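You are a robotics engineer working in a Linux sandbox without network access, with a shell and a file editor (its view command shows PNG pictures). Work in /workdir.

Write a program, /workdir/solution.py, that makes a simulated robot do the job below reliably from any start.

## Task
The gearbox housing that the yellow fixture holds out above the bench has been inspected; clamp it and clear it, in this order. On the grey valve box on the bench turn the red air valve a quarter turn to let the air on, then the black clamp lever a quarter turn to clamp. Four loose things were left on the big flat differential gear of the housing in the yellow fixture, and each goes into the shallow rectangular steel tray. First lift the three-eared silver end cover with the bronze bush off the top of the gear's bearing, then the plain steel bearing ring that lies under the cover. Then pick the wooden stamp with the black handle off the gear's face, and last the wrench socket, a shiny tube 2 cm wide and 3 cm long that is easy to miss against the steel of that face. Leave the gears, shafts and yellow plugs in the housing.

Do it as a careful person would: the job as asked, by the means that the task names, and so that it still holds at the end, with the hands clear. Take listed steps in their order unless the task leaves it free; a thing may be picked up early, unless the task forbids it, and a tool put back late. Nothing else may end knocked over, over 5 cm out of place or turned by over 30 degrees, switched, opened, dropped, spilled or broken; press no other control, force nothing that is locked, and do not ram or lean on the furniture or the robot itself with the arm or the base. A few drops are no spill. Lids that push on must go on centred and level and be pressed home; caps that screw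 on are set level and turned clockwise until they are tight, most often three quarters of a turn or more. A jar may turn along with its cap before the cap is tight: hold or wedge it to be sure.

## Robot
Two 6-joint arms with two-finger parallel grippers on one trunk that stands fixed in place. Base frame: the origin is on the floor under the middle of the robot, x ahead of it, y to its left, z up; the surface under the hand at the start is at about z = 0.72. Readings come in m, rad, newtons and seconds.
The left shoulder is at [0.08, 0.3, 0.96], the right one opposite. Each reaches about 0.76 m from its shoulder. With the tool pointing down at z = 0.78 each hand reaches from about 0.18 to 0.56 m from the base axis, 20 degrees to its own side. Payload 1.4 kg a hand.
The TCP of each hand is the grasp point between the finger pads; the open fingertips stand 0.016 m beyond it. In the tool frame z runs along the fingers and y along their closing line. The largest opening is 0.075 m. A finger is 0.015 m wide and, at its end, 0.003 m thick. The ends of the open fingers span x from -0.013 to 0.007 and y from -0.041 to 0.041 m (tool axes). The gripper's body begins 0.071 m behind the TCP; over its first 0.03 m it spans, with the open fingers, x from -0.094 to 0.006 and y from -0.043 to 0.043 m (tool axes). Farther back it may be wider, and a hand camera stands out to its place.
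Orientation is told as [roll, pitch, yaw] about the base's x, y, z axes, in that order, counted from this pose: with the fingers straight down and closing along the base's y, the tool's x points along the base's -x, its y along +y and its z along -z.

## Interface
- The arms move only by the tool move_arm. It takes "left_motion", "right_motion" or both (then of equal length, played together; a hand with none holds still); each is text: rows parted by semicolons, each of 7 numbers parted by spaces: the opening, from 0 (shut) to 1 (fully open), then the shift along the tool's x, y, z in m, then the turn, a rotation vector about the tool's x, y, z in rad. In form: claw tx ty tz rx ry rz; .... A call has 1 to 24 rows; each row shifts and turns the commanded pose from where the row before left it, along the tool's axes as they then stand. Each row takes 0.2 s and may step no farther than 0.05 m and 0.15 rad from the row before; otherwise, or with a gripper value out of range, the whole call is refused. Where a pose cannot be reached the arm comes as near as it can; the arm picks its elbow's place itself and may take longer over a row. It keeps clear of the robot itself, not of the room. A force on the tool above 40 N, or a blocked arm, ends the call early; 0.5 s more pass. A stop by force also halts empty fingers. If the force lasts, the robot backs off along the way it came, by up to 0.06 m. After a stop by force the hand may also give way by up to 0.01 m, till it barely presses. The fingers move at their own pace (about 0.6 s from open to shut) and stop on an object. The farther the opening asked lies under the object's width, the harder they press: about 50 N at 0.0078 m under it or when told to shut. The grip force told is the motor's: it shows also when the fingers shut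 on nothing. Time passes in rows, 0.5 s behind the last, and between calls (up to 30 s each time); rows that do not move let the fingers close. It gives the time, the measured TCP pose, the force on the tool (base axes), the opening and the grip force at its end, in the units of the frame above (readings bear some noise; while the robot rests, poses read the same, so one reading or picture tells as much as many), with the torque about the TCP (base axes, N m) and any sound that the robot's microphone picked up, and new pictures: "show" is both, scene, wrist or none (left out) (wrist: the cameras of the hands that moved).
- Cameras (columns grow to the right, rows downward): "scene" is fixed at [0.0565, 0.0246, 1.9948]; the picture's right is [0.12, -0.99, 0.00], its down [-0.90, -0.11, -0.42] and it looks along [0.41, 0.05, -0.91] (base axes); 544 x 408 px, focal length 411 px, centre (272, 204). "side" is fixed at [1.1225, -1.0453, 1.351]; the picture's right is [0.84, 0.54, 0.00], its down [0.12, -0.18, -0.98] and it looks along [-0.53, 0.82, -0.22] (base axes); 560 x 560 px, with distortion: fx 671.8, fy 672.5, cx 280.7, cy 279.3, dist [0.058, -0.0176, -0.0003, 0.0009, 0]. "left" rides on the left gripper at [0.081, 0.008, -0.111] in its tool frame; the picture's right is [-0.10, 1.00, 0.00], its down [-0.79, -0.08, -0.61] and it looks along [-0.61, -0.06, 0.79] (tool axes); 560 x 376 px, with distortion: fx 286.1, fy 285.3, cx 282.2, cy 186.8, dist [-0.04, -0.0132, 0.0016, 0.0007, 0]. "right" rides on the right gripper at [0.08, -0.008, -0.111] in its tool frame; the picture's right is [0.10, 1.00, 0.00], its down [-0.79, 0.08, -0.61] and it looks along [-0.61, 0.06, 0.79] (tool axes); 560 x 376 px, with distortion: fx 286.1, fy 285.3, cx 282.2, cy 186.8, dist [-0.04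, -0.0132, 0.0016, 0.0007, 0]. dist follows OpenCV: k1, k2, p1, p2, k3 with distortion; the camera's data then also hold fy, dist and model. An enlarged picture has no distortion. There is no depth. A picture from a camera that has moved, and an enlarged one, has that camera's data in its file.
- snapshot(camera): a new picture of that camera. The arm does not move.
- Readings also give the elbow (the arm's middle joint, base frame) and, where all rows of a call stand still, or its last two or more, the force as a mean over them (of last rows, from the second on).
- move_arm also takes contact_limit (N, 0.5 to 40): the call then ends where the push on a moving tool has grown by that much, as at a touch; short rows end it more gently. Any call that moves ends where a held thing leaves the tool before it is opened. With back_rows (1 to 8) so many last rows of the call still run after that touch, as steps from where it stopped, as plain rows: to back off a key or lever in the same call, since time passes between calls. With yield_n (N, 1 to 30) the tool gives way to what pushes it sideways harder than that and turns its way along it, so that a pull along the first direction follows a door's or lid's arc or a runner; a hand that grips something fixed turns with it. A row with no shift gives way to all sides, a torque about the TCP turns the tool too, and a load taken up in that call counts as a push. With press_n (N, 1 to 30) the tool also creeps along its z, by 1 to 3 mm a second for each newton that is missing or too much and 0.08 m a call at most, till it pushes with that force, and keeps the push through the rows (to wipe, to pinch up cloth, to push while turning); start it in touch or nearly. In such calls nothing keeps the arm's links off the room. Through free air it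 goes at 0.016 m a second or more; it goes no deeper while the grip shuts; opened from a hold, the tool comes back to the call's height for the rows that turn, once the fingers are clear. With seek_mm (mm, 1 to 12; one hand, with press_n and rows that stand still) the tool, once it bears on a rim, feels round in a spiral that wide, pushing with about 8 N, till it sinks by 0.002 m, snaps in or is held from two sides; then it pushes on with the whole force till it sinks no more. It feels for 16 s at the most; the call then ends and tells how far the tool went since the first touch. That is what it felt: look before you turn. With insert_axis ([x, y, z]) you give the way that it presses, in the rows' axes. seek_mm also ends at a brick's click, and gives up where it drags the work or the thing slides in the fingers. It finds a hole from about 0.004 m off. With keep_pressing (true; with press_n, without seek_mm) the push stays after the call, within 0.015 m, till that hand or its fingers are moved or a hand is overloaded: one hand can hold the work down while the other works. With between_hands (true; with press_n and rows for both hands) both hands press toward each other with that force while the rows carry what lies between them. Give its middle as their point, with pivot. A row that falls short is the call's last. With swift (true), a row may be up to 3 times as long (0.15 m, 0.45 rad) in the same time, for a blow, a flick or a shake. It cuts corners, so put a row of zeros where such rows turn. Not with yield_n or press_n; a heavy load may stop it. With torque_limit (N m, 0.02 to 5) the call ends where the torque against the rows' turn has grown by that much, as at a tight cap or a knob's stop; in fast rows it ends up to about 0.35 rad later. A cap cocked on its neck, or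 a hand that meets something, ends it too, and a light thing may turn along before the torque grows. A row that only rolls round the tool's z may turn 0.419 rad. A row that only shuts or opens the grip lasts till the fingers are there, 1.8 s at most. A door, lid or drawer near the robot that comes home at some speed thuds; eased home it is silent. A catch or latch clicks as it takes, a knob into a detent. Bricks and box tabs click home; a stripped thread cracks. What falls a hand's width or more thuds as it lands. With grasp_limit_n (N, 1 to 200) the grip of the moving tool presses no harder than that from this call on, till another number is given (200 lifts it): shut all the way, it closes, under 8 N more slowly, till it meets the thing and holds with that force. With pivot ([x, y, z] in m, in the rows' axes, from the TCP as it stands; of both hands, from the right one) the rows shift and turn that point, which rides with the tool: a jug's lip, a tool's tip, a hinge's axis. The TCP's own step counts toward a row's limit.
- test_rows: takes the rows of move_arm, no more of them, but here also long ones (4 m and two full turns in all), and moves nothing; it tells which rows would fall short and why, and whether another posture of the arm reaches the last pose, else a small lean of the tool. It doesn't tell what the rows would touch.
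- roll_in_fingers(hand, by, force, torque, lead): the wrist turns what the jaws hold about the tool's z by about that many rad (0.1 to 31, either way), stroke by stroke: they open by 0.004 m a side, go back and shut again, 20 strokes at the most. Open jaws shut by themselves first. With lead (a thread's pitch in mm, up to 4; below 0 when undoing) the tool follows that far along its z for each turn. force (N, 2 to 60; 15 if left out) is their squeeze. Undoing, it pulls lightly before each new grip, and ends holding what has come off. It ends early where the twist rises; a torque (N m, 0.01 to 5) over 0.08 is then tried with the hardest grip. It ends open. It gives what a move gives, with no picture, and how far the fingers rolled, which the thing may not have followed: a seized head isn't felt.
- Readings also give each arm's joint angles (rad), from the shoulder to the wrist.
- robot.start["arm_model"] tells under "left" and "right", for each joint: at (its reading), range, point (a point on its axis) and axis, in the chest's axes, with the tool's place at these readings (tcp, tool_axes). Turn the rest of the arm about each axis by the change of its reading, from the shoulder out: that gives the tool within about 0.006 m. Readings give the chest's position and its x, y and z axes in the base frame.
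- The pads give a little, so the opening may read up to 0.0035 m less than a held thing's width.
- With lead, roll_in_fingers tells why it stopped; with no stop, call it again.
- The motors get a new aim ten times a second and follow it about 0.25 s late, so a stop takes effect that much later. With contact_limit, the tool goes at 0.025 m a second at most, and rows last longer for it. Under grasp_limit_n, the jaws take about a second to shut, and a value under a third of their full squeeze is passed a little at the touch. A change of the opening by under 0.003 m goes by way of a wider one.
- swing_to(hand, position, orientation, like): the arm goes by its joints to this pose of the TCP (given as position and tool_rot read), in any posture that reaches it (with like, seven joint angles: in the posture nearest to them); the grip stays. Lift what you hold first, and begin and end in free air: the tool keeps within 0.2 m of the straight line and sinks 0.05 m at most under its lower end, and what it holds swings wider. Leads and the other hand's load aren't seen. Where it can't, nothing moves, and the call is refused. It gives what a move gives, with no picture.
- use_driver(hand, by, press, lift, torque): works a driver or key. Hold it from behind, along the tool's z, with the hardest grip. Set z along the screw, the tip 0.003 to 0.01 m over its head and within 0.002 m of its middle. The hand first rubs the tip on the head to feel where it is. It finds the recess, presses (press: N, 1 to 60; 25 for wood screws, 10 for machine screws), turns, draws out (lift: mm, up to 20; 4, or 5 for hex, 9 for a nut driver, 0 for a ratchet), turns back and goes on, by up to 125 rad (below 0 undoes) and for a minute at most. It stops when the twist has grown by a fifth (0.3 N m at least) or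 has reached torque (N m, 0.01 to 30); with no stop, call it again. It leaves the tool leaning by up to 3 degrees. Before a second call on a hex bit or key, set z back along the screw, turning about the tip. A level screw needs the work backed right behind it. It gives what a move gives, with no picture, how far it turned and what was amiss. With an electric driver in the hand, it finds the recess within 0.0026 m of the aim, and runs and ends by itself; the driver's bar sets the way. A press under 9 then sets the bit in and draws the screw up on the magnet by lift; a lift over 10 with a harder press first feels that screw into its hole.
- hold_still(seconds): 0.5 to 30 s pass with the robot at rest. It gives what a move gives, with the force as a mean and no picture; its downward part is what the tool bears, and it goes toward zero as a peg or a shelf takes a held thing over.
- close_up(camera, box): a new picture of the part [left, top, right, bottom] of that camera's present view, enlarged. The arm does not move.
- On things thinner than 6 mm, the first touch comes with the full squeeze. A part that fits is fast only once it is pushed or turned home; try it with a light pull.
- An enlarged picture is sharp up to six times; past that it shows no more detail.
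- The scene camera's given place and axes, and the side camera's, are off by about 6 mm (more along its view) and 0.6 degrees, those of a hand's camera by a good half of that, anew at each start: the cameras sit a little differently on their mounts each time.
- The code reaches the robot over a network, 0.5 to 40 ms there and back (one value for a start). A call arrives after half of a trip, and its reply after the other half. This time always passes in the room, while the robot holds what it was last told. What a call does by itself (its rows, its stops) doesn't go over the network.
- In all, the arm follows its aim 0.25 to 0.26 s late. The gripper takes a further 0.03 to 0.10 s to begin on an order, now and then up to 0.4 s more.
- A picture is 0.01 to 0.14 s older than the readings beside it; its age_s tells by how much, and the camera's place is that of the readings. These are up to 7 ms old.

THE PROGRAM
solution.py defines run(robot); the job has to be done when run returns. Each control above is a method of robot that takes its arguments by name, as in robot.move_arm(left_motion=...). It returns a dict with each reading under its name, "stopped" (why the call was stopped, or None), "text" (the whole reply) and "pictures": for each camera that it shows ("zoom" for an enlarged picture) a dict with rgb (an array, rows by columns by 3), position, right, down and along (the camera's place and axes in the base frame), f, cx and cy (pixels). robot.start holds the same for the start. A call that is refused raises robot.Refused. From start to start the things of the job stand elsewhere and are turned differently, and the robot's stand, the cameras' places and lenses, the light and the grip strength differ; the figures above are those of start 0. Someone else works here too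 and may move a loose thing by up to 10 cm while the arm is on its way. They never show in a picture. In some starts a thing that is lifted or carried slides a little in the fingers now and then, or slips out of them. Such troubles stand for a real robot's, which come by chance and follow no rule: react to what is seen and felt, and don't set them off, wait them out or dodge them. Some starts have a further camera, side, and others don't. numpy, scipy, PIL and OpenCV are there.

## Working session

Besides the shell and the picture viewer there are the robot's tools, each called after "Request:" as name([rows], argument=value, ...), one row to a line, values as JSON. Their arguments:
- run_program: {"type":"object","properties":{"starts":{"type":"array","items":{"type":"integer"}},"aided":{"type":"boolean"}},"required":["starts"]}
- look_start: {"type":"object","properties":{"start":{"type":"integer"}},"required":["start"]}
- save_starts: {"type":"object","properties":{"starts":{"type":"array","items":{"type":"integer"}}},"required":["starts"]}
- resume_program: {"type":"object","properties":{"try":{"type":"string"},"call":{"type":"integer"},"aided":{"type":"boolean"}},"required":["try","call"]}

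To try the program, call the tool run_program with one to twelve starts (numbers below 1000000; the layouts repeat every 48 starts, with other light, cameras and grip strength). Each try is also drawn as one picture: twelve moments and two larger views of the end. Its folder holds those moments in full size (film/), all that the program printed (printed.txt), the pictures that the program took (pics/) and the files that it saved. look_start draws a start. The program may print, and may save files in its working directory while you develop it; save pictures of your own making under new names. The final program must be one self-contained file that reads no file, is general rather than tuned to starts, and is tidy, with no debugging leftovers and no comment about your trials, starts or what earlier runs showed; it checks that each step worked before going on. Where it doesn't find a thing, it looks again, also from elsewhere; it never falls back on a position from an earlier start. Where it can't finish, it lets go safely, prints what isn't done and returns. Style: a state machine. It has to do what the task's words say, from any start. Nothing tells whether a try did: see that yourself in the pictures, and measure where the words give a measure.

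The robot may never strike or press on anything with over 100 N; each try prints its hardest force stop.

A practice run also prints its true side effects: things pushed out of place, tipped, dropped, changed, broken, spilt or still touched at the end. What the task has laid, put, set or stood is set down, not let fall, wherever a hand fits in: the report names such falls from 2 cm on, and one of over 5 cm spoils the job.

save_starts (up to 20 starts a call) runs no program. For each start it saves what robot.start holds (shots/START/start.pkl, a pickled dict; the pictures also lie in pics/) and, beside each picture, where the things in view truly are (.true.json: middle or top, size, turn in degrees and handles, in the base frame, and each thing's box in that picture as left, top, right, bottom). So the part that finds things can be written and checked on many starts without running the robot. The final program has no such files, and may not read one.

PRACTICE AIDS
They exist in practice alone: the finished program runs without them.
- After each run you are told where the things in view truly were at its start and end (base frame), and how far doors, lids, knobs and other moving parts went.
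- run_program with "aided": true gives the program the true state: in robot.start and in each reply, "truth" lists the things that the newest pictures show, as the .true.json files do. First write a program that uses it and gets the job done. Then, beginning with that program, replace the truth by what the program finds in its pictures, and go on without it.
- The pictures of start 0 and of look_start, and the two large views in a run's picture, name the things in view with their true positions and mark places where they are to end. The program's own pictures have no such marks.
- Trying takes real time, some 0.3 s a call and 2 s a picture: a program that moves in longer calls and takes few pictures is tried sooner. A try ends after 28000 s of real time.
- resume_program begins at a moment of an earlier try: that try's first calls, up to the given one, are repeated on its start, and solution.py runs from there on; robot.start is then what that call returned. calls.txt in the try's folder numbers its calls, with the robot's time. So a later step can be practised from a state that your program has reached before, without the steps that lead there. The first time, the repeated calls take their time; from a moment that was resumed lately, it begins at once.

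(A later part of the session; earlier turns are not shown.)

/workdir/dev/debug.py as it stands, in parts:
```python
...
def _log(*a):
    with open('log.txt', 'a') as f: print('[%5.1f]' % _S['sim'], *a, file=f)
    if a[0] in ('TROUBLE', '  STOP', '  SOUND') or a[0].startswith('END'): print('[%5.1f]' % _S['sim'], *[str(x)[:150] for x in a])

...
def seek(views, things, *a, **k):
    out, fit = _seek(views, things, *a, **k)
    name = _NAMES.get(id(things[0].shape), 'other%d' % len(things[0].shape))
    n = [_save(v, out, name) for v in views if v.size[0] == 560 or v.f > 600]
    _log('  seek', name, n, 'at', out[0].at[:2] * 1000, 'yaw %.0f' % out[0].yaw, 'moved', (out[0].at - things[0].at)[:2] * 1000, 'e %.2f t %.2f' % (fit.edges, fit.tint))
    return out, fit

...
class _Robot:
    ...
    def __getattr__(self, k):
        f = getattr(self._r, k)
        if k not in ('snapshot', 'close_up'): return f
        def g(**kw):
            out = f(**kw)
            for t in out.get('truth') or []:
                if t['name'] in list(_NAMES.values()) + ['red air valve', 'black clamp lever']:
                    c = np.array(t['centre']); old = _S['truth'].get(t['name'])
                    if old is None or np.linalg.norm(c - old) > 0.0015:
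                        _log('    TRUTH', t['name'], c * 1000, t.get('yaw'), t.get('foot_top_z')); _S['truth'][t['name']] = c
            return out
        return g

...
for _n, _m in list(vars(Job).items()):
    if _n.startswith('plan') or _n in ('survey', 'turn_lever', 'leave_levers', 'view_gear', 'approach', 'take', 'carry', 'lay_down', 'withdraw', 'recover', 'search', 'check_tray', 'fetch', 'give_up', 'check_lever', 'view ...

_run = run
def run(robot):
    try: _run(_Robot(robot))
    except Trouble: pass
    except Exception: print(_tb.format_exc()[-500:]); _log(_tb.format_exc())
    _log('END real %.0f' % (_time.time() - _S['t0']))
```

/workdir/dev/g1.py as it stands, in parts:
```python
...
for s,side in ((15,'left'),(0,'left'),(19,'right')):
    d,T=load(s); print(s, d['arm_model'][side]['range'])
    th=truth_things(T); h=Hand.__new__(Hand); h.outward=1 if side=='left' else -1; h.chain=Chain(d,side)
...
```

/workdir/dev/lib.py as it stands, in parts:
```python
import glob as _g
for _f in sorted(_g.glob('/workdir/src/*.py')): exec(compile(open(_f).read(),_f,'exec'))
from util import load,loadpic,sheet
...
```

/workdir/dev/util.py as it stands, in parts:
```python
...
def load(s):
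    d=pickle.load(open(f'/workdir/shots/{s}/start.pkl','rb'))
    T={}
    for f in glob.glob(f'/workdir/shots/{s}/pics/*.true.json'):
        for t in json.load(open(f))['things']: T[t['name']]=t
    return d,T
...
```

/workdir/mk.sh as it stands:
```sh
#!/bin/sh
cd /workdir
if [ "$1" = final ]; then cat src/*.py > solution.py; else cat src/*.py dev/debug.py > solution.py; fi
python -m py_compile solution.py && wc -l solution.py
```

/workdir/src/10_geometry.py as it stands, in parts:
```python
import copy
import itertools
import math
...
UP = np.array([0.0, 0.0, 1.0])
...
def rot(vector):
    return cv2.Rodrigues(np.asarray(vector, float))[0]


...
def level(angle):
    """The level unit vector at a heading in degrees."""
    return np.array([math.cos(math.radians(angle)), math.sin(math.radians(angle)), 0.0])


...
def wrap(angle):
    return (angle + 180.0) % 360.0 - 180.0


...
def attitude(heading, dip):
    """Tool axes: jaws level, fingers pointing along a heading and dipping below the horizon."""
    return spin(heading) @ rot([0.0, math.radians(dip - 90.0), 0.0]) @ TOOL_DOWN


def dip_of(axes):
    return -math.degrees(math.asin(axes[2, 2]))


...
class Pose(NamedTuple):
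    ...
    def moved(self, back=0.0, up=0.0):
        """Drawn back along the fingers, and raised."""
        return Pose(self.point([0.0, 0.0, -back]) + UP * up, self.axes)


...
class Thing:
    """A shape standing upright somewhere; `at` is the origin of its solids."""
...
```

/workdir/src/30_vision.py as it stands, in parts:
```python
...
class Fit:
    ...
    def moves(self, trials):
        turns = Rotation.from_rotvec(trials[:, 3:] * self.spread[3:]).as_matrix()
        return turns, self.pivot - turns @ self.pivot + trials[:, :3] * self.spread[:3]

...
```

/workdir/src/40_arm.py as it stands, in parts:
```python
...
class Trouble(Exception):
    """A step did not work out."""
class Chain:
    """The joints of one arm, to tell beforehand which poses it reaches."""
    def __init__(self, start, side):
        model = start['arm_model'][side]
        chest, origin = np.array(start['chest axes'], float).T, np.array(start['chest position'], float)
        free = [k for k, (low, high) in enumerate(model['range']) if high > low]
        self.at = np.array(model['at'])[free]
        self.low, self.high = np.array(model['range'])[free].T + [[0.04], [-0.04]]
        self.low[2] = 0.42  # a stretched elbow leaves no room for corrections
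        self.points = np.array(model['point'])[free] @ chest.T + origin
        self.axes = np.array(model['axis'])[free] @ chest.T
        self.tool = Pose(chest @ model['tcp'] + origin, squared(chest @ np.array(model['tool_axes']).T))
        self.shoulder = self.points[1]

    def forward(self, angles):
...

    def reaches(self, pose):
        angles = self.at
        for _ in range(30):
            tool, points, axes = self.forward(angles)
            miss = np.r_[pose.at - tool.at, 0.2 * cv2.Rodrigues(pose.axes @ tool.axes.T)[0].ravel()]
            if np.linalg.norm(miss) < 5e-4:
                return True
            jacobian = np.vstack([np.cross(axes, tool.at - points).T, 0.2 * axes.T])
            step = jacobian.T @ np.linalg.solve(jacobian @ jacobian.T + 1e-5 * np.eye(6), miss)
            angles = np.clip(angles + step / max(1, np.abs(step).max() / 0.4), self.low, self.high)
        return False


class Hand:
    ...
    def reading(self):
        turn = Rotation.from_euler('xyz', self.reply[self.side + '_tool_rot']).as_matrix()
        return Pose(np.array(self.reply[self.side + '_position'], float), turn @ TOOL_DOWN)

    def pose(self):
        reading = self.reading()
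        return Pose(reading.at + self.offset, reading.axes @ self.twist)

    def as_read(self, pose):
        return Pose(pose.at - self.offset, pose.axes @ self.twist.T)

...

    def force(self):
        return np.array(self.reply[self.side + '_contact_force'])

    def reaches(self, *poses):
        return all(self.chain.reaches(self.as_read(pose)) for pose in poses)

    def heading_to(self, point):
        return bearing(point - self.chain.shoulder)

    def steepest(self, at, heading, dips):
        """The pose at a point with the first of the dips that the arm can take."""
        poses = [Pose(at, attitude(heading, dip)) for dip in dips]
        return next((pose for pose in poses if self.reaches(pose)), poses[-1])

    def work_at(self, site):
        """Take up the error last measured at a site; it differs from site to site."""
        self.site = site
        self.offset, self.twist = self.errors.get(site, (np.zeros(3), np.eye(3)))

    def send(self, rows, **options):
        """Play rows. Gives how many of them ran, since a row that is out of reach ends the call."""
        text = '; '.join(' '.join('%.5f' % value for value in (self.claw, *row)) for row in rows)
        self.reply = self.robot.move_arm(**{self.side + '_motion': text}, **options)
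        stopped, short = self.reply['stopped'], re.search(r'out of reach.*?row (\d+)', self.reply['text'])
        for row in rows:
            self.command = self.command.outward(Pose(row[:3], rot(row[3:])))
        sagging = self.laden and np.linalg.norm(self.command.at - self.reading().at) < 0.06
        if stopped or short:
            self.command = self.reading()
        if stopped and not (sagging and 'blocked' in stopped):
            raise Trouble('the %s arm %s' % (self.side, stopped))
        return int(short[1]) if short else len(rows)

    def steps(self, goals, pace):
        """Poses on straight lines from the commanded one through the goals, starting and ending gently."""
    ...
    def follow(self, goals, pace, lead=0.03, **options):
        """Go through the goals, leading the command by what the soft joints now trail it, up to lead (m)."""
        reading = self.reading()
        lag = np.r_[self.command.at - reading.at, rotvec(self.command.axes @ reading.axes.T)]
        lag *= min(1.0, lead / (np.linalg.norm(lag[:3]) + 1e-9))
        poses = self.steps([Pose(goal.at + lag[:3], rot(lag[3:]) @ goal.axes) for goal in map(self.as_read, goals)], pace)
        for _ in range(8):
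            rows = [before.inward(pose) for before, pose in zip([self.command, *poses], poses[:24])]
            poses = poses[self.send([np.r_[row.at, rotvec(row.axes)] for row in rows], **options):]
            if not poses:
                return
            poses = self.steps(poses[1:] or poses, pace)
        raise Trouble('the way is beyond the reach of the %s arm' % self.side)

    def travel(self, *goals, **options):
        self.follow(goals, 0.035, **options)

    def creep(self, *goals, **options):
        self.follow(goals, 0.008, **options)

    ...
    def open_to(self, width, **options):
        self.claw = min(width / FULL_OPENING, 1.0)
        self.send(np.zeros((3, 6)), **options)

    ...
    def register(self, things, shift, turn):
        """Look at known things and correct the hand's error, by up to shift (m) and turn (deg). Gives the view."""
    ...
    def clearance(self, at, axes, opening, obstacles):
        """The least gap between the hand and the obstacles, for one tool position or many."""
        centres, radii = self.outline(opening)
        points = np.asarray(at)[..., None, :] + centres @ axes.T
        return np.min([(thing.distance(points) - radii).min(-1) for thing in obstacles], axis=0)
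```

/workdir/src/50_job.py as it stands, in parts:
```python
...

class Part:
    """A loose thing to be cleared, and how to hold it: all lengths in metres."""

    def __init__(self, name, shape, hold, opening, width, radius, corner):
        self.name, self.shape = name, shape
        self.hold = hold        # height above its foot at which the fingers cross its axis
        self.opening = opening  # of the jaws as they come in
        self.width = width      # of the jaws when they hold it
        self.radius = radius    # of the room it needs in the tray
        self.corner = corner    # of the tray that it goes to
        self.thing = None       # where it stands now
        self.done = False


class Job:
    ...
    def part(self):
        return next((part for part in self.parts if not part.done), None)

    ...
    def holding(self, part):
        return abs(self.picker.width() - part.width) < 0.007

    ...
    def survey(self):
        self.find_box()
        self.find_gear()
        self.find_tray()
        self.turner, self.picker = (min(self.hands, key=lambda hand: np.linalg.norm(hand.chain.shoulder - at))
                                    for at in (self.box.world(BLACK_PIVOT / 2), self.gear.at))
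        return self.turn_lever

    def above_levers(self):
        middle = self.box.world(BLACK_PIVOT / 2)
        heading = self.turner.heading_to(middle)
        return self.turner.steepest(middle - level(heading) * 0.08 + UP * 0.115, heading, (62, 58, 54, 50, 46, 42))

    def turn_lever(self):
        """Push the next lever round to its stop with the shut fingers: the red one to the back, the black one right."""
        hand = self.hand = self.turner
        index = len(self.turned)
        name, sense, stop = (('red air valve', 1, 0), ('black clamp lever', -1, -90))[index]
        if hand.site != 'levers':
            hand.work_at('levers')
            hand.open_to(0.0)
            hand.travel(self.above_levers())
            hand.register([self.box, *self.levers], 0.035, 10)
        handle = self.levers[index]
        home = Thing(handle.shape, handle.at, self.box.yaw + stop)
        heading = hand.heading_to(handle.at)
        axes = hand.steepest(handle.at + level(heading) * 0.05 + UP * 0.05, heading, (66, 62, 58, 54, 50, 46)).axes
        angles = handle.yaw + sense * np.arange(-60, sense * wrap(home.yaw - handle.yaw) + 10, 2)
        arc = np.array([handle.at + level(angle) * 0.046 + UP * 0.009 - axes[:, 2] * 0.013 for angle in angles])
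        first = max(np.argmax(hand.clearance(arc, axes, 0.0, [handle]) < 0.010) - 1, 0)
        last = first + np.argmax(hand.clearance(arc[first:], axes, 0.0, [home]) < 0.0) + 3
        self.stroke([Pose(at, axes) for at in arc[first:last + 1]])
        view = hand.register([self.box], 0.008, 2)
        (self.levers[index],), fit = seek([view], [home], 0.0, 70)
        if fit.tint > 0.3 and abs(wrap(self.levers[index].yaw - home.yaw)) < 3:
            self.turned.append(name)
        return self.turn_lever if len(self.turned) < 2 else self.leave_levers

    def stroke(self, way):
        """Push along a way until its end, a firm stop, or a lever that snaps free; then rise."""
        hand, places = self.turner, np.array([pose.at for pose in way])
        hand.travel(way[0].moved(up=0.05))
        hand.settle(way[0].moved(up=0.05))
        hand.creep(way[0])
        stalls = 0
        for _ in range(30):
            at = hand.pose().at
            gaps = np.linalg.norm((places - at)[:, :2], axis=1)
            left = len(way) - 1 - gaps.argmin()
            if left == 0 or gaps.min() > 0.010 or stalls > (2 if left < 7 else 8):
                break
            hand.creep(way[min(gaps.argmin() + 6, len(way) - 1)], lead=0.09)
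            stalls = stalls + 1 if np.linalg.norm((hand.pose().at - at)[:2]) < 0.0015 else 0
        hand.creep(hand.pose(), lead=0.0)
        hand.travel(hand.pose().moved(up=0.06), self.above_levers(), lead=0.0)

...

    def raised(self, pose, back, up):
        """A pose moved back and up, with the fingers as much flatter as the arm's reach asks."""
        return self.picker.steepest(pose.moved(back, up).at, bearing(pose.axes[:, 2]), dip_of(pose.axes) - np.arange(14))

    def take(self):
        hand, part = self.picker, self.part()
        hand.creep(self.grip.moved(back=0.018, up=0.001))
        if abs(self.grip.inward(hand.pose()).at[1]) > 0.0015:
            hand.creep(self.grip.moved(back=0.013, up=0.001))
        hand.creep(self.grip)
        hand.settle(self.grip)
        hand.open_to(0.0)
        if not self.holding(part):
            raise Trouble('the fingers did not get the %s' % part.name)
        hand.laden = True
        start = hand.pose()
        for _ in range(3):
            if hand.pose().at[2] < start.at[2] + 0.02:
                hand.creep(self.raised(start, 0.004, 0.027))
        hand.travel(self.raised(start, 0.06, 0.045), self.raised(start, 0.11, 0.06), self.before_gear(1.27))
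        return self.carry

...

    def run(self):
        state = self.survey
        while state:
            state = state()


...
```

```bash
cd /workdir; grep -n "STATE\|seek\|regis\|heard" runs/019_start15/log.txt | cut -c1-170 | tail -12; tail -32 runs/019_start15/moves.txt | cut -c1-175; echo; tail -28 runs/019_start0/log.txt | cut -c1-170; tail -16 runs/019_start0/moves.txt | cut -c1-175
```

```text
16:[  0.0]   seek other32 [3] at [674.  302.9] yaw -0 moved [-0.1  1.6] e 0.80 t 0.00
17:[  0.0]   seek steel drip tray [] at [365.2  36.4] yaw 16 moved [-54.8  36.4] e 0.60 t 0.00
18:[  0.0] STATE turn_lever end cover real 10
21:[  9.1]   register levers 4 (0.035, 10) e 0.77 offset [-7.7  2.7  1.8] change [-7.7  2.7  1.8] twist [ 0.9 -0.1 -0.1]
38:[ 31.6]   heard heard: click
46:[ 37.9]   register levers 5 (0.008, 2) e 0.81 offset [-8.5  4.8  0.9] change [-0.8  2.1 -0.9] twist [ 0.9 -0.1 -0.5]
47:[ 37.9]   seek other2 [6] at [623.1 -77.6] yaw -1 moved [0. 0.] e 0.61 t 1.00
48:[ 37.9] STATE turn_lever end cover real 50
64:[ 58.5]   register levers 7 (0.008, 2) e 0.82 offset [-7.5  2.7  0.4] change [ 1.  -2.1 -0.5] twist [ 1.3 -0.1 -0.3]
65:[ 58.5]   seek other2 [8] at [ 622.2 -202.6] yaw -66 moved [0. 0.] e 0.52 t 0.78
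66:[ 58.5] STATE turn_lever end cover real 82
75:[ 72.2]   heard heard: click
[ 34.4] right 2 cmd [666.4 -67.1 790.9] read-cmd [  3.3 -25.4   1.4] [-2.9  0.6 -3. ] F [-1.4 -3.6  2.9] w 0.0 [0.32, 1.19, 0.0, 0.87, 0.31, 1.52, -0.05] []
[ 35.9] right 5 cmd [669.7 -92.5 792.3] read-cmd [ 0.7 -2.2  0.5] [-0.2  0.1 -0.3] F [-0.7 -0.5  0.9] w 0.0 [0.32, 1.19, 0.0, 0.87, 0.32, 1.52, -0.04] []
[ 37.9] right 7 cmd [ 553.7 -165.4  888.2] read-cmd [-0.8  3.8 -5.2] [0.1 0.3 0.5] F [10.8  2.5  0.1] w 0.0 [0.26, 0.7, 0.0, 1.29, 0.67, 1.54, -0.02] []
[ 41.4] right 5 cmd [ 657.7 -180.8  849.6] read-cmd [-1.7  2.3  4.6] [ 0.1 -0.2  0.6] F [-2.6 -0.2  1.9] w 0.0 [0.2, 1.05, 0.0, 0.83, 0.63, 1.57, 0.02] []
[ 42.5] right 3 cmd [ 658.3 -179.3  839. ] read-cmd [-2.   1.1  4.1] [ 0.1 -0.   0.5] F [-14.7  -3.   -1. ] w 0.0 [0.2, 1.08, 0.0, 0.82, 0.62, 1.57, 0.03] []
[ 44.7] right 8 cmd [ 658.5 -178.2  789.6] read-cmd [0.3 0.9 5.6] [0.1 0.1 0.4] F [-12.2  -2.    2.1] w 0.0 [0.2, 1.14, 0.0, 0.89, 0.48, 1.57, 0.03] []
[ 45.8] right 3 cmd [ 663.  -186.9  788. ] read-cmd [-0.7  1.5  5.3] [ 0.1 -0.1 -0.2] F [-3.4 -0.3  1. ] w 0.0 [0.18, 1.15, 0.0, 0.88, 0.48, 1.57, 0.02] []
[ 46.9] right 3 cmd [ 667.3 -194.9  788.3] read-cmd [-0.3  6.3  5. ] [ 0.4 -0.7 -0.2] F [-9.3 -0.8  1.2] w 0.0 [0.18, 1.17, 0.0, 0.85, 0.49, 1.55, 0.01] []
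[ 48.1] right 3 cmd [ 668.2 -204.2  788.6] read-cmd [-0.6 14.3  5.6] [ 1.3 -0.5  0.6] F [-9.4  0.6  1.2] w 0.0 [0.17, 1.18, 0.0, 0.81, 0.53, 1.53, -0.0] []
[ 49.2] right 3 cmd [ 668.9 -213.8  788.1] read-cmd [-1.1 23.3  6.4] [ 2.4 -0.3  1.8] F [-0.6  3.   0.7] w 0.0 [0.16, 1.18, 0.0, 0.81, 0.52, 1.52, -0.01] []
[ 50.4] right 3 cmd [ 669.7 -224.4  787.2] read-cmd [-1.6 33.   7.4] [ 3.7 -0.5  3. ] F [6.4 5.8 1.7] w 0.0 [0.16, 1.17, 0.0, 0.83, 0.51, 1.52, -0.01] []
[ 51.5] right 3 cmd [ 670.2 -234.1  786.2] read-cmd [-2.1 41.8  8.1] [ 4.9 -0.5  4.1] F [-11.9   4.2   1.1] w 0.0 [0.16, 1.18, 0.0, 0.82, 0.51, 1.52, -0.01] []
[ 52.6] right 3 cmd [ 670.9 -244.5  785.5] read-cmd [-2.6 51.4  9.1] [ 5.9 -0.6  5. ] F [-0.6  6.2  1.7] w 0.0 [0.16, 1.18, 0.0, 0.82, 0.51, 1.52, -0.01] []
[ 53.8] right 3 cmd [ 671.5 -254.1  784.6] read-cmd [-2.7 59.6 10.1] [ 6.9 -0.7  5.8] F [-7.9  7.3  1.9] w 0.0 [0.16, 1.18, 0.0, 0.82, 0.52, 1.52, -0.01] []
[ 55.0] right 3 cmd [ 671.7 -263.9  783.5] read-cmd [ 6.9  7.8 12.1] [ 2.3 -2.1  0.6] F [-6.5 -2.   2.7] w 0.0 [0.09, 1.18, 0.0, 0.82, 0.5, 1.62, -0.04] []
[ 56.4] right 4 cmd [ 678.6 -256.1  795.6] read-cmd [ 0.2 -1.4  0.9] [-0.1 -0.  -0.1] F [ 9.   1.  -0.7] w 0.0 [0.09, 1.18, 0.0, 0.82, 0.51, 1.62, -0.04] []
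[ 58.5] right 8 cmd [ 554.5 -167.5  889.1] read-cmd [ 1.5  0.2 -6.4] [-0.5 -0.2 -0. ] F [ 7.9  2.2 -1. ] w 0.0 [0.26, 0.71, 0.0, 1.28, 0.66, 1.55, -0.02] []
[ 62.1] right 5 cmd [ 666.5 -212.1  850.7] read-cmd [0.5 1.6 4.9] [ 0.1 -0.5  0.1] F [-13.6  -0.5  -1.5] w 0.0 [0.13, 1.09, 0.0, 0.74, 0.67, 1.52, -0.03] []
[ 63.3] right 3 cmd [ 667.4 -213.4  839.2] read-cmd [-0.2  2.4  7.3] [ 0.4 -0.6 -0.1] F [-1.2  0.6  2.1] w 0.0 [0.13, 1.11, 0.0, 0.75, 0.66, 1.52, -0.03] []
[ 64.2] right 2 cmd [ 668.1 -214.2  836.7] read-cmd [-1.1  2.8  6.9] [ 0.4 -0.5  0.2] F [-9.2 -1.3  0.4] w 0.0 [0.13, 1.11, 0.0, 0.75, 0.66, 1.52, -0.04] []
[ 66.3] right 8 cmd [ 669.  -214.7  787.2] read-cmd [-0.   2.7  7.5] [ 0.4 -0.7  0.3] F [-3.   0.   1.2] w 0.0 [0.13, 1.17, 0.0, 0.84, 0.51, 1.52, -0.04] []
[ 67.5] right 3 cmd [ 665.8 -223.9  786.6] read-cmd [2.8 6.7 4.1] [ 0.5 -1.1  0.4] F [-1.6  1.1  0.2] w 0.0 [0.12, 1.16, 0.0, 0.87, 0.48, 1.51, -0.04] []
[ 68.6] right 3 cmd [ 661.3 -232.3  790. ] read-cmd [ 6.6 12.4  1.3] [ 1.4 -1.9  1. ] F [ 7.   2.1 -0.4] w 0.0 [0.11, 1.14, 0.0, 0.91, 0.45, 1.49, -0.05] []
[ 69.9] right 3 cmd [ 656.  -241.   792.7] read-cmd [ 7.9 11.8  0.7] [ 1.7 -2.2  0.9] F [-5.8  0.4 -0.7] w 0.0 [0.1, 1.12, 0.0, 0.94, 0.45, 1.5, -0.05] []
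[ 71.0] right 3 cmd [ 649.3 -248.3  793.4] read-cmd [ 9.7 11.5  2.8] [ 1.6 -2.3  0.9] F [13.1  2.6 -1.5] w 0.0 [0.09, 1.09, 0.0, 0.99, 0.44, 1.5, -0.07] []
[ 72.2] right 3 cmd [ 641.8 -253.6  791.3] read-cmd [11.7 11.   6.3] [ 1.3 -2.9  0.9] F [11.1  2.9  0.3] w 0.0 [0.08, 1.05, 0.0, 1.06, 0.4, 1.5, -0.08] ['heard: click']
[ 73.3] right 3 cmd [ 633.1 -257.7  787.8] read-cmd [19.1 11.6 11. ] [ 1.3 -4.9  0.8] F [8.6 2.7 0.9] w 0.0 [0.08, 1.02, 0.0, 1.13, 0.34, 1.49, -0.08] []
[ 74.4] right 3 cmd [ 623.  -259.7  783.1] read-cmd [27.6 12.2 17. ] [ 1.3 -6.9  0.7] F [ 7.1  1.4 -0.4] w 0.0 [0.07, 1.01, 0.0, 1.14, 0.33, 1.49, -0.08] []
[ 75.6] right 3 cmd [ 612.9 -261.   777. ] read-cmd [35.5 11.9 23.4] [ 1.5 -8.9  0.7] F [1.4 1.2 0.6] w 0.0 [0.07, 1.0, 0.0, 1.16, 0.33, 1.48, -0.08] []
[ 76.7] right 3 cmd [ 605.1 -260.7  770.7] read-cmd [42.9 11.1 30.6] [  1.9 -10.7   0.8] F [14.4  1.6  0.7] w 0.0 [0.07, 1.0, 0.0, 1.16, 0.33, 1.48, -0.09] []
[ 77.8] right 3 cmd [ 597.6 -259.9  763.5] read-cmd [49.3 10.6 36.8] [  2.1 -12.2   0.7] F [8.3 1.7 1.9] w 0.0 [0.07, 1.0, 0.0, 1.16, 0.34, 1.48, -0.08] []
[ 79.5] right 3 cmd [ 652.6 -246.9  804.1] read-cmd [0. 0. 0.] [0. 0. 0.] F [-0.5 -0.7 -0.2] w 0.0 [0.07, 1.0, 0.0, 1.16, 0.31, 1.48, -0.08] ['stops so far: 1', 'stopped in ro

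[142.7]   plan_grip [ 634.4  253.2 1214.4] heading 10 dip 22 gap 6.3 local 
[152.6]   move [ 552.3  238.2 1268.1] dip 22 miss [ 2.9 -2.2  0.6] lag [ 3.3 -1.5 -0.2] w 74.6 elbow 0.59
[152.6]   register gear 31 (0.012, 4) e 0.34 offset [12.8  5.  -1.6] change [-3.9  1.4 -0.8] twist [-0.2  1.1  1.4]
[152.6]   seek bearing outer ring [32] at [643.8 255.1] yaw 0 moved [1.2 0.4] e 0.43 t 0.00
[156.3]   move [ 590.   245.2 1241.1] dip 22 miss [ 0.4  2.5 -1.4] lag [ 3.9  1.1 -1.6] w 74.6 elbow 0.524
[156.3]   register gear 33 (0.008, 2.5) e 0.36 offset [11.8  2.9 -2.1] change [-1.  -2.1 -0.6] twist [0.4 1.5 1.7]
[156.3]   seek bearing outer ring [34] at [644.5 255.4] yaw 0 moved [0.7 0.3] e 0.58 t 0.00
[159.8]   move [ 610.7  249.2 1227.9] dip 22 miss [ 0.3  0.1 -1.2] lag [ 4.1  1.2 -2.6] w 74.6 elbow 0.518
[159.8]   register gear 35 (0.004, 1) e 0.40 offset [12.5  3.3 -2.5] change [ 0.7  0.4 -0.3] twist [0.4 1.3 1.5]
[159.8]   seek bearing outer ring [36] at [644.4 254.1] yaw 0 moved [-0.1 -1.3] e 0.51 t 0.00
[159.8] STATE take bearing ring real 192
[162.8]   move [ 619.8  249.6 1222.1] dip 22 miss [ 1.   0.5 -2.9] lag [ 5.1  1.6 -5.6] w 74.6 elbow 0.515
[164.2]   move [ 636.2  252.6 1214.4] dip 22 miss [-2.1 -0.6 -0.5] lag [ 3.   0.9 -6.1] w 74.6 elbow 0.374
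[165.1]   move [ 636.2  252.6 1214.4] dip 22 miss [-1.1 -0.2  1.9] lag [ 1.8  0.7 -4.1] w 74.6 elbow 0.283
[166.0]   move [ 636.2  252.6 1214.4] dip 22 miss [-3. -0.  8.] lag [-1.2  0.7  3.9] w 74.6 elbow 0.346
[167.4]   move [ 636.2  252.6 1214.4] dip 22 miss [1.4 0.2 0.4] lag [0.2 0.8 4.4] w 74.6 elbow 0.302
[168.7]   jaws 0.0 0.0669 F [-1.9  0.3  0.1]
[170.6]   move [ 628.3  252.7 1241.9] dip 17 miss [-1.2 -0.7 -3.3] lag [ 1.9 -0.7  1.6] w 66.9 elbow 0.028
[172.2]   STOP rm can: row 5 (row 5: joint 3 at its end (1 is at the shoulder); short by 0.028 m and 0.052 rad)
[173.1]   STOP rm can: row 1 (row 1: joint 3 at its end (1 is at the shoulder); short by 0.01 m and 0.017 rad)
[173.9]   STOP rm can: row 1 (row 1: joint 3 at its end (1 is at the shoulder); short by 0.01 m and 0.017 rad)
[174.7]   STOP rm can: row 1 (row 1: joint 3 at its end (1 is at the shoulder); short by 0.009 m and 0.017 rad)
[175.4]   STOP rm can: row 1 (row 1: joint 3 at its end (1 is at the shoulder); short by 0.009 m and 0.017 rad)
[176.2]   STOP rm can: row 1 (row 1: joint 3 at its end (1 is at the shoulder); short by 0.008 m and 0.017 rad)
[176.9]   STOP rm can: row 1 (row 1: joint 3 at its end (1 is at the shoulder); short by 0.008 m and 0.017 rad)
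[177.6]   STOP rm can: row 1 (row 1: joint 3 at its end (1 is at the shoulder); short by 0.01 m and 0.017 rad)
[177.6] TROUBLE the way is beyond the reach of the left arm
[177.6] END real 208
[159.8] left 5 cmd [ 602.7  247.4 1228.6] read-cmd [-4.1 -1.2  2.6] [-0.1  0.1  0.2] F [-5.7  1.  -5.2] w 74.6 [0.19, 0.54, 0.0, 0.52, 0.9, 1.93, 0.17] []
[162.8] left 3 cmd [ 611.4  247.5 1221.9] read-cmd [-5.1 -1.6  5.6] [-0.3 -0.4  0.2] F [-0.5  0.   1.9] w 74.6 [0.19, 0.56, 0.0, 0.52, 0.87, 1.92, 0.17] []
[164.2] left 4 cmd [ 628.8  250.9 1211.2] read-cmd [-3.  -0.9  6.1] [-0.3 -1.1  0.3] F [-1.7 -0.1  0.4] w 74.6 [0.18, 0.67, 0.0, 0.37, 0.9, 1.92, 0.16] []
[165.1] left 2 cmd [ 626.6  250.3 1210.8] read-cmd [-1.8 -0.7  4.1] [-0.2 -0.9  0.5] F [-0.9  0.   0.5] w 74.6 [0.18, 0.71, 0.0, 0.28, 0.96, 1.92, 0.16] []
[166.0] left 2 cmd [ 625.5  250.1 1212.7] read-cmd [ 1.2 -0.7 -3.9] [-0.1 -0.   0.4] F [ 4.9 -0.9  2.2] w 74.6 [0.18, 0.69, 0.0, 0.35, 0.93, 1.91, 0.16] []
[167.4] left 3 cmd [ 622.5  250.  1220.8] read-cmd [-0.2 -0.8 -4.4] [-0.   0.2  0.2] F [ 1.9 -0.6 -0.6] w 74.6 [0.18, 0.7, 0.0, 0.3, 0.96, 1.91, 0.16] []
[168.7] left 3 cmd [ 622.5  250.  1220.8] read-cmd [-3.1  0.1 -5. ] [0.  0.8 0.2] F [-1.9  0.3  0.1] w 66.9 [0.18, 0.7, 0.0, 0.28, 0.99, 1.91, 0.16] []
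[170.6] left 6 cmd [ 618.9  249.4 1249.3] read-cmd [-1.9  0.7 -1.6] [-0.   0.8 -0.1] F [ 2.5 -0.5  4.9] w 66.9 [0.18, 0.79, 0.0, 0.03, 1.04, 1.92, 0.13] []
[172.2] left 9 cmd [ 532.3  231.4 1307.2] read-cmd [0. 0. 0.] [0. 0. 0.] F [-1.3  2.  -7.6] w 66.8 [0.29, 0.6, 0.0, 0.04, 1.21, 2.04, 0.14] ['left hand out of reach, approache
[173.1] left 5 cmd [ 526.9  233.1 1304.5] read-cmd [0. 0. 0.] [0. 0. 0.] F [ 2.8 -1.2  5.7] w 66.9 [0.28, 0.58, 0.0, 0.06, 1.23, 2.02, 0.14] ['left hand out of reach, approach
[173.9] left 5 cmd [ 517.6  234.4 1305.6] read-cmd [0. 0. 0.] [0. 0. 0.] F [-0.4 -0.7 -6.6] w 66.8 [0.28, 0.57, 0.0, 0.04, 1.27, 2.0, 0.14] ['left hand out of reach, approache
[174.7] left 5 cmd [ 511.8  235.7 1305.2] read-cmd [0. 0. 0.] [0. 0. 0.] F [ 1.  -0.6  1. ] w 66.9 [0.28, 0.56, 0.0, 0.04, 1.3, 1.98, 0.14] ['left hand out of reach, approache
[175.4] left 5 cmd [ 507.8  237.  1302.8] read-cmd [0. 0. 0.] [0. 0. 0.] F [ 1.5 -0.6  3.5] w 66.8 [0.26, 0.56, 0.0, 0.03, 1.32, 1.95, 0.14] ['left hand out of reach, approach
[176.2] left 5 cmd [ 503.9  237.7 1300.4] read-cmd [0. 0. 0.] [0. 0. 0.] F [ 2.  -1.8 -1.3] w 66.8 [0.26, 0.55, 0.0, 0.03, 1.34, 1.94, 0.13] ['left hand out of reach, approach
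[176.9] left 5 cmd [ 494.7  240.6 1303.8] read-cmd [0. 0. 0.] [0. 0. 0.] F [-0.7 -0.8 -3.7] w 66.8 [0.25, 0.52, 0.0, 0.06, 1.36, 1.92, 0.13] ['left hand out of reach, approach
[177.6] left 4 cmd [ 487.4  242.1 1303.5] read-cmd [0. 0. 0.] [0. 0. 0.] F [-0.5 -0.4 -7.2] w 66.8 [0.25, 0.51, 0.0, 0.05, 1.39, 1.9, 0.13] ['left hand out of reach, approache
```

```bash
cd /workdir/dev; grep -m1 "out of reach" ../runs/019_start0/moves.txt | cut -c160-700; cat > k2.py <<'E'
from lib import *
import re,sys
s=int(sys.argv[2]); d,T=load(s); ch=Chain(d,'left'); print(d['arm_model']['left']['range'])
for l in open('../runs/%s/moves.txt'%sys.argv[1]):
    if ' left ' not in l: continue
    b=re.findall(r'\[([^\[\]]*)\]',l); f=lambda t:np.array([float(x) for x in t.replace(',',' ').split()])
    p=f(b[1])+f(b[2]); q=np.delete(f(b[5]),2)
    if p[2]>1200: print(b[0],p,np.round(p-1000*ch.forward(q)[0].at,1),q[2])
E
python k2.py 019_start0 0 | tail -32
```

```text
reach, approached as far as the arm can: row 5 (row 5: joint 3 at its end (1 is at the shoulder); short by 0.028 m and 0.052 rad)']
[[-2.58309, 3.01942], [-1.53589, 2.05949], [0.0, 0.0], [0.03491, 3.05433], [-1.53589, 1.53589], [0.03491, 3.10669], [-2.05949, 2.05949]]
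 83.5 [ 414.4  272.2 1270.9] [0.4 2.2 0.5] 0.87
 92.2 [ 532.   256.2 1285.2] [-0.7  1.1  0.5] 0.77
 95.6 [ 574.3  252.2 1260.4] [-1.4 -1.8  5.8] 0.78
 99.2 [ 596.7  252.  1255. ] [ 1.   0.4 -0.9] 0.77
102.5 [ 606.8  247.1 1242.3] [-0.7  0.4  0.9] 0.76
103.8 [ 624.8  244.7 1241.1] [ 0.9 -0.3 -1.3] 0.65
104.8 [ 626.2  245.5 1239.7] [-0.2  0.7 -3. ] 0.66
105.7 [ 624.   244.6 1239.5] [-0.4 -0.4  1.3] 0.66
107.0 [ 621.2  245.1 1239.6] [-0.6 -0.1  1.6] 0.65
108.7 [ 617.8  244.8 1242.3] [-0.7 -0.8 -0.6] 0.5
110.3 [ 617.   244.9 1262.3] [-1.6 -0.7  2.9] 0.47
112.9 [ 398.3  265.8 1282.7] [-0.2  1.6  0.5] 0.92
142.7 [ 399.7  265.9 1271.3] [ 0.5  1.7 -0.8] 1.0
152.6 [ 532.7  236.7 1268.2] [ 1.2  1.4 -1. ] 0.59
156.3 [ 576.7  237.7 1244.1] [-0.  -2.5 -2.1] 0.52
159.8 [ 598.6  246.2 1231.2] [ 0.1 -2.8  0.9] 0.52
162.8 [ 606.3  245.9 1227.5] [-1.4  0.3  1.9] 0.52
164.2 [ 625.8  250.  1217.3] [-0.1  1.7 -0.9] 0.37
165.1 [ 624.8  249.6 1214.9] [ 1.   0.9 -3.4] 0.28
166.0 [ 626.7  249.4 1208.8] [0.3 2.8 0.1] 0.35
167.4 [ 622.3  249.2 1216.4] [-0.3  1.9  0.3] 0.3
168.7 [ 619.4  250.1 1215.8] [ 1.7  1.9 -1.8] 0.28
170.6 [ 617.   250.1 1247.7] [ 1.  -1.3 -1.1] 0.03
172.2 [ 532.3  231.4 1307.2] [ 0.5 -0.7  0.9] 0.04
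173.1 [ 526.9  233.1 1304.5] [ 0.3 -2.3 -0.3] 0.06
173.9 [ 517.6  234.4 1305.6] [ 0.6 -0.5 -1. ] 0.04
174.7 [ 511.8  235.7 1305.2] [1.1 2.2 0.7] 0.04
175.4 [ 507.8  237.  1302.8] [-1.1 -1.5  0.1] 0.03
176.2 [ 503.9  237.7 1300.4] [ 0.5 -1.1 -2.4] 0.03
176.9 [ 494.7  240.6 1303.8] [-0.5 -1.6  1.4] 0.06
177.6 [ 487.4  242.1 1303.5] [0.2 1.1 0.5] 0.05
```

```bash
cd /workdir; cat > dev/ed.py <<'E'
def sub(f,a,b):
    f='/workdir/src/'+{'g':'10_geometry.py','s':'20_shapes.py','v':'30_vision.py','a':'40_arm.py','j':'50_job.py'}.get(f,f)
    s=open(f).read(); assert s.count(a)==1,(f,a,s.count(a)); open(f,'w').write(s.replace(a,b))
def between(f,a,z,b):
    f='/workdir/src/'+{'g':'10_geometry.py','s':'20_shapes.py','v':'30_vision.py','a':'40_arm.py','j':'50_job.py'}.get(f,f)
    s=open(f).read(); assert s.count(a)==1,(f,a,s.count(a)); i=s.index(a); k=s.index(z,i+1); open(f,'w').write(s[:i]+b+s[k:])
E
cd dev; python - <<'E'
from ed import *
sub('a',"""        self.low[2] = 0.42  # a stretched elbow leaves no room for corrections
""","")
sub('a',"""    def reaches(self, pose):
        angles = self.at
""","""    def reaches(self, pose, bend):
        \"\"\"Whether the pose can be had with the elbow's joint at `bend` or more, well short of a stretched arm.\"\"\"
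        angles, low = self.at, np.r_[self.low[:2], bend, self.low[3:]]
""")
sub('a',"np.abs(step).max() / 0.4), self.low, self.high)","np.abs(step).max() / 0.4), low, self.high)")
sub('a',"return all(self.chain.reaches(self.as_read(pose)) for pose in poses)","""return all(self.chain.reaches(self.as_read(pose), 0.53) for pose in poses)

    def within_reach(self, command):
        \"\"\"A commanded pose, with the fingers as much flatter as keeps the elbow from straightening.\"\"\"
        poses = [Pose(command.at, command.axes @ rot([0, -tilt, 0])) for tilt in np.arange(0, 0.35, 0.01)]
        return next((pose for pose in poses if self.chain.reaches(pose, 0.43)), command)""")
sub('a',"""        poses = self.steps([Pose(goal.at + lag[:3], rot(lag[3:]) @ goal.axes) for goal in map(self.as_read, goals)], pace)
""","""        poses = self.steps([self.within_reach(Pose(goal.at + lag[:3], rot(lag[3:]) @ goal.axes))
                            for goal in map(self.as_read, goals)], pace)
""")
sub('a',"""    def force(self):""","""    def lag(self):
        return np.linalg.norm(self.command.at - self.reading().at)

    def force(self):""")
sub('a',"sagging = self.laden and np.linalg.norm(self.command.at - self.reading().at) < 0.06","sagging = self.laden and self.lag() < 0.06")
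sub('j',"""            if left == 0 or gaps.min() > 0.010 or stalls > (2 if left < 7 else 8):
""","""            if left == 0 or gaps.min() > 0.010 or hand.lag() > (0.028 if left < 12 else 0.088):
""")
sub('j',"""        stalls = 0
        for _ in range(30):
            at = hand.pose().at
            gaps = np.linalg.norm((places - at)[:, :2], axis=1)
""","""        for _ in range(30):
            gaps = np.linalg.norm((places - hand.pose().at)[:, :2], axis=1)
""")
sub('j',"""            stalls = stalls + 1 if np.linalg.norm((hand.pose().at - at)[:2]) < 0.0015 else 0
""","")
between('j',"    def raised(self","    def take(self)","")
sub('j',"self.raised(start, 0.004, 0.027)","start.moved(0.004, 0.027)")
sub('j',"self.raised(start, 0.06, 0.045), self.raised(start, 0.11, 0.06)","start.moved(0.06, 0.04), start.moved(0.11, 0.05)")
E
python - <<'E'
from lib import *
p=Pose(np.zeros(3),attitude(10,30)); print(dip_of(p.axes@rot([0,-0.1,0])))
E
grep -v "^$" ../runs/019_start15/moves.txt | sed -n 3,21p | cut -c1-150
```

```text
24.27042204869178
[ 12.8] right 4 cmd [ 600.5 -120.2  839.6] read-cmd [ 3.  -2.   8.7] [-0.1 -0.7 -0.7] F [-5.4 -2.2  2.5] w 0.0 [0.3, 0.77, 0.0, 1.45, 0.15, 1.5, -0.07
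[ 13.9] right 3 cmd [ 594.8 -120.5  832.9] read-cmd [ 1.9 -1.1  5.7] [-0.1 -0.5 -0.2] F [1.3 0.8 1.8] w 0.0 [0.3, 0.77, 0.0, 1.48, 0.13, 1.49, -0.07] 
[ 14.9] right 2 cmd [ 595.9 -121.4  835.8] read-cmd [ 0.7 -0.5  2.6] [-0.2 -0.4  0.2] F [-1.9 -0.9  0.7] w 0.0 [0.3, 0.77, 0.0, 1.48, 0.13, 1.49, -0.0
[ 15.9] right 2 cmd [ 597.2 -122.   839. ] read-cmd [-0.3 -1.1  0.4] [-0.   0.   0.1] F [ 2.1  0.2 -0.1] w 0.0 [0.3, 0.77, 0.0, 1.48, 0.14, 1.49, -0.0
[ 17.9] right 7 cmd [ 598.1 -121.4  791.1] read-cmd [2.7 0.5 8.5] [ 0.3 -0.5 -0.1] F [-2.5 -1.8  2.8] w 0.0 [0.3, 0.85, 0.0, 1.51, 0.0, 1.49, -0.06] [
[ 19.0] right 3 cmd [ 605.3 -127.9  783.1] read-cmd [-2.1  4.   6.3] [ 0.4 -0.3 -0.1] F [-7.3 -1.5  3.6] w 0.0 [0.3, 0.88, 0.0, 1.49, 0.01, 1.49, -0.0
[ 20.1] right 3 cmd [ 613.1 -132.2  785.2] read-cmd [-1.5  2.7  4.5] [ 0.5 -0.2 -0.2] F [-6.8 -0.5  1.1] w 0.0 [0.28, 0.9, 0.0, 1.45, 0.03, 1.48, -0.0
[ 21.3] right 3 cmd [ 623.7 -132.4  787.1] read-cmd [-8.7  2.3  2.9] [-0.   1.8 -0. ] F [-11.7  -2.8   3.9] w 0.0 [0.28, 0.93, 0.0, 1.38, 0.11, 1.48, 
[ 22.4] right 3 cmd [ 634.1 -131.9  788.6] read-cmd [-11.4   2.    1.2] [-0.3  2.4  0.4] F [-12.3  -2.7   5.2] w 0.0 [0.27, 0.95, 0.0, 1.36, 0.09, 1.4
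[ 23.6] right 3 cmd [ 643.1 -130.8  790.4] read-cmd [-10.3   2.5  -0.6] [-0.2  2.1  0.7] F [-8.3 -1.   3.3] w 0.0 [0.27, 0.98, 0.0, 1.31, 0.09, 1.47, 
[ 24.7] right 3 cmd [ 652.7 -127.6  792.1] read-cmd [-11.6   2.5  -2.2] [-0.1  2.2  0.8] F [-10.4  -2.8   2.4] w 0.0 [0.27, 1.01, 0.0, 1.23, 0.14, 1.4
[ 25.9] right 3 cmd [ 660.8 -123.7  793.7] read-cmd [-9.1  1.9 -3.4] [-0.1  1.9  0.8] F [-11.4  -3.2   1.4] w 0.0 [0.27, 1.05, 0.0, 1.15, 0.17, 1.47, 
[ 27.0] right 3 cmd [ 666.6 -115.4  795. ] read-cmd [-8.2 -2.5 -3.3] [-0.3  2.   0.4] F [-15.7  -5.5   2.5] w 0.0 [0.28, 1.09, 0.0, 1.06, 0.22, 1.48, 
[ 28.1] right 3 cmd [ 669.6 -105.8  794.8] read-cmd [-8.1 -7.9 -2.9] [-0.9  2.1 -0.1] F [-12.5  -4.9   1.5] w 0.0 [0.29, 1.12, 0.0, 1.02, 0.25, 1.5, -
[ 29.3] right 3 cmd [671.8 -96.3 794.5] read-cmd [-6.6 -9.6 -2.4] [-1.3  2.1 -0.6] F [-5.6 -3.1  3.5] w 0.0 [0.3, 1.14, 0.0, 0.96, 0.27, 1.5, -0.06] [
[ 30.4] right 3 cmd [673.2 -87.1 793.9] read-cmd [ -3.6 -10.   -2. ] [-1.2  1.4 -0.8] F [-9.  -3.5  1.4] w 0.0 [0.31, 1.17, 0.0, 0.92, 0.28, 1.5, -0.0
[ 31.6] right 3 cmd [671.8 -78.9 793.6] read-cmd [ -1.7 -14.1  -1.4] [-1.4  1.1 -1.1] F [-14.   -6.    0.4] w 0.0 [0.31, 1.19, 0.0, 0.88, 0.31, 1.51, 
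[ 32.5] right 2 cmd [669.9 -74.7 792.9] read-cmd [  0.2 -18.1  -0.2] [-1.8  1.  -1.6] F [-4.8 -4.7  2. ] w 0.0 [0.32, 1.19, 0.0, 0.87, 0.32, 1.52, -0.
[ 33.4] right 2 cmd [668.  -70.7 791.8] read-cmd [  1.9 -21.8   0.6] [-2.4  0.8 -2.3] F [-9.2 -5.8  2.1] w 0.0 [0.32, 1.19, 0.0, 0.87, 0.32, 1.52, -0.
```

```bash
cd /workdir/dev; python - <<'E'
from ed import *
between('j',"    def turn_lever(self):","    def stroke(self",'''    def view_levers(self):
        """See how far the lever that is next has been turned."""
        hand = self.hand = self.turner
        known = 'levers' in hand.errors
        hand.work_at('levers')
        hand.claw = 0.0
        hand.travel(self.above_levers(), lead=0.0)
        view = hand.register([self.box], 0.008, 2) if known else hand.register([self.box, *self.levers], 0.035, 10)
        index = len(self.turned)
        home = Thing(self.levers[index].shape, self.levers[index].at, self.box.yaw + LEVERS[index].stop)
        (self.levers[index],), fit = seek([view], [home], 0.0, 95)
        if fit.tint < 0.3:
            raise Trouble('the %s is not in sight' % LEVERS[index].name)
        if abs(wrap(self.levers[index].yaw - home.yaw)) > 3:
            return self.turn_lever
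        self.turned.append(LEVERS[index])
        return self.turn_lever if len(self.turned) < len(LEVERS) else self.leave_levers

    def turn_lever(self):
        """Push the next lever round to its stop with the shut fingers."""
        hand, handle, (_, sense, stop) = self.turner, self.levers[len(self.turned)], LEVERS[len(self.turned)]
        home = Thing(handle.shape, handle.at, self.box.yaw + stop)
        heading = hand.heading_to(handle.at)
        axes = hand.steepest(handle.at + level(heading) * 0.05 + UP * 0.05, heading, (66, 62, 58, 54, 50, 46)).axes
        angles = handle.yaw + sense * np.arange(-60, sense * wrap(home.yaw - handle.yaw) + 10, 2)
        arc = np.array([handle.at + level(angle) * 0.046 + UP * 0.009 - axes[:, 2] * 0.013 for angle in angles])
        first = max(np.argmax(hand.clearance(arc, axes, 0.0, [handle]) < 0.010) - 1, 0)
        last = first + np.argmax(hand.clearance(arc[first:], axes, 0.0, [home]) < 0.0) + 3
        self.stroke([Pose(at, axes) for at in arc[first:last + 1]])
        return self.view_levers

''')
sub('j',"hand.travel(hand.pose().moved(up=0.06), self.above_levers(), lead=0.0)","hand.travel(hand.pose().moved(up=0.06), lead=0.0)")
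sub('j',"""self.gear.at))
        return self.turn_lever""","""self.gear.at))
        return self.view_levers""")
sub('j',"class Part:",'''class Lever(NamedTuple):
    name: str
    sense: int   # 1 if it is turned anticlockwise, -1 if clockwise
    stop: float  # where it points when turned, in degrees from the valve box's x axis


LEVERS = [Lever('red air valve', 1, 0), Lever('black clamp lever', -1, -90)]


class Part:''')
between('j',"    def run(self):","def run(robot)",'''    def recover(self):
        """Back out of whatever the hand was at, and take the job up from what is left of it."""
        hand = self.hand
        if self.picker is None:
            return self.survey
        if hand.site == 'gear' and np.linalg.norm((hand.pose().at - self.gear.at)[:2]) < 0.15:
            if not self.holding(self.part()):
                hand.open_to(self.part().opening)
            hand.creep(hand.pose().moved(0.02, 0.01), hand.pose().moved(0.08, 0.03), lead=0.0)
        elif hand.pose().at[2] < 0.85:
            hand.creep(hand.pose().moved(up=0.07), lead=0.0)
        if len(self.turned) < len(LEVERS):
            return self.view_levers
        hand.laden = self.part() and self.holding(self.part())
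        return self.carry if hand.laden else self.view_gear

    def run(self):
        state, visits = self.survey, collections.Counter()
        while state:
            step = state.__name__, len(self.turned), self.part()
            visits[step] += 1
            if visits[step] > 6:
                break
            try:
                state = state()
            except (Trouble, self.robot.Refused) as trouble:
                print('Setback: %s.' % trouble)
                state = self.recover
        for left in [*LEVERS[len(self.turned):], *(part for part in self.parts if not part.done)]:
            print('Not done: the %s.' % left.name)


''')
sub('g',"import copy\n","import collections\nimport copy\n")
E
sed -i "s/'check_lever', 'view_tray')/'check_lever', 'view_tray', 'view_levers', 'check_laid', 'inspect', 'let_go')/; s/if a\[0\] in ('TROUBLE', '  STOP', '  SOUND') or/if a[0] in ('  SOUND',) or/" debug.py
python - <<'E'
s=open('debug.py').read()
s=s.replace("""        f = getattr(self._r, k)
""","""        f = getattr(self._r, k)
""")
open('debug.py','w').write(s)
E
cd ..; ./mk.sh
```

```text
1079 solution.py
```

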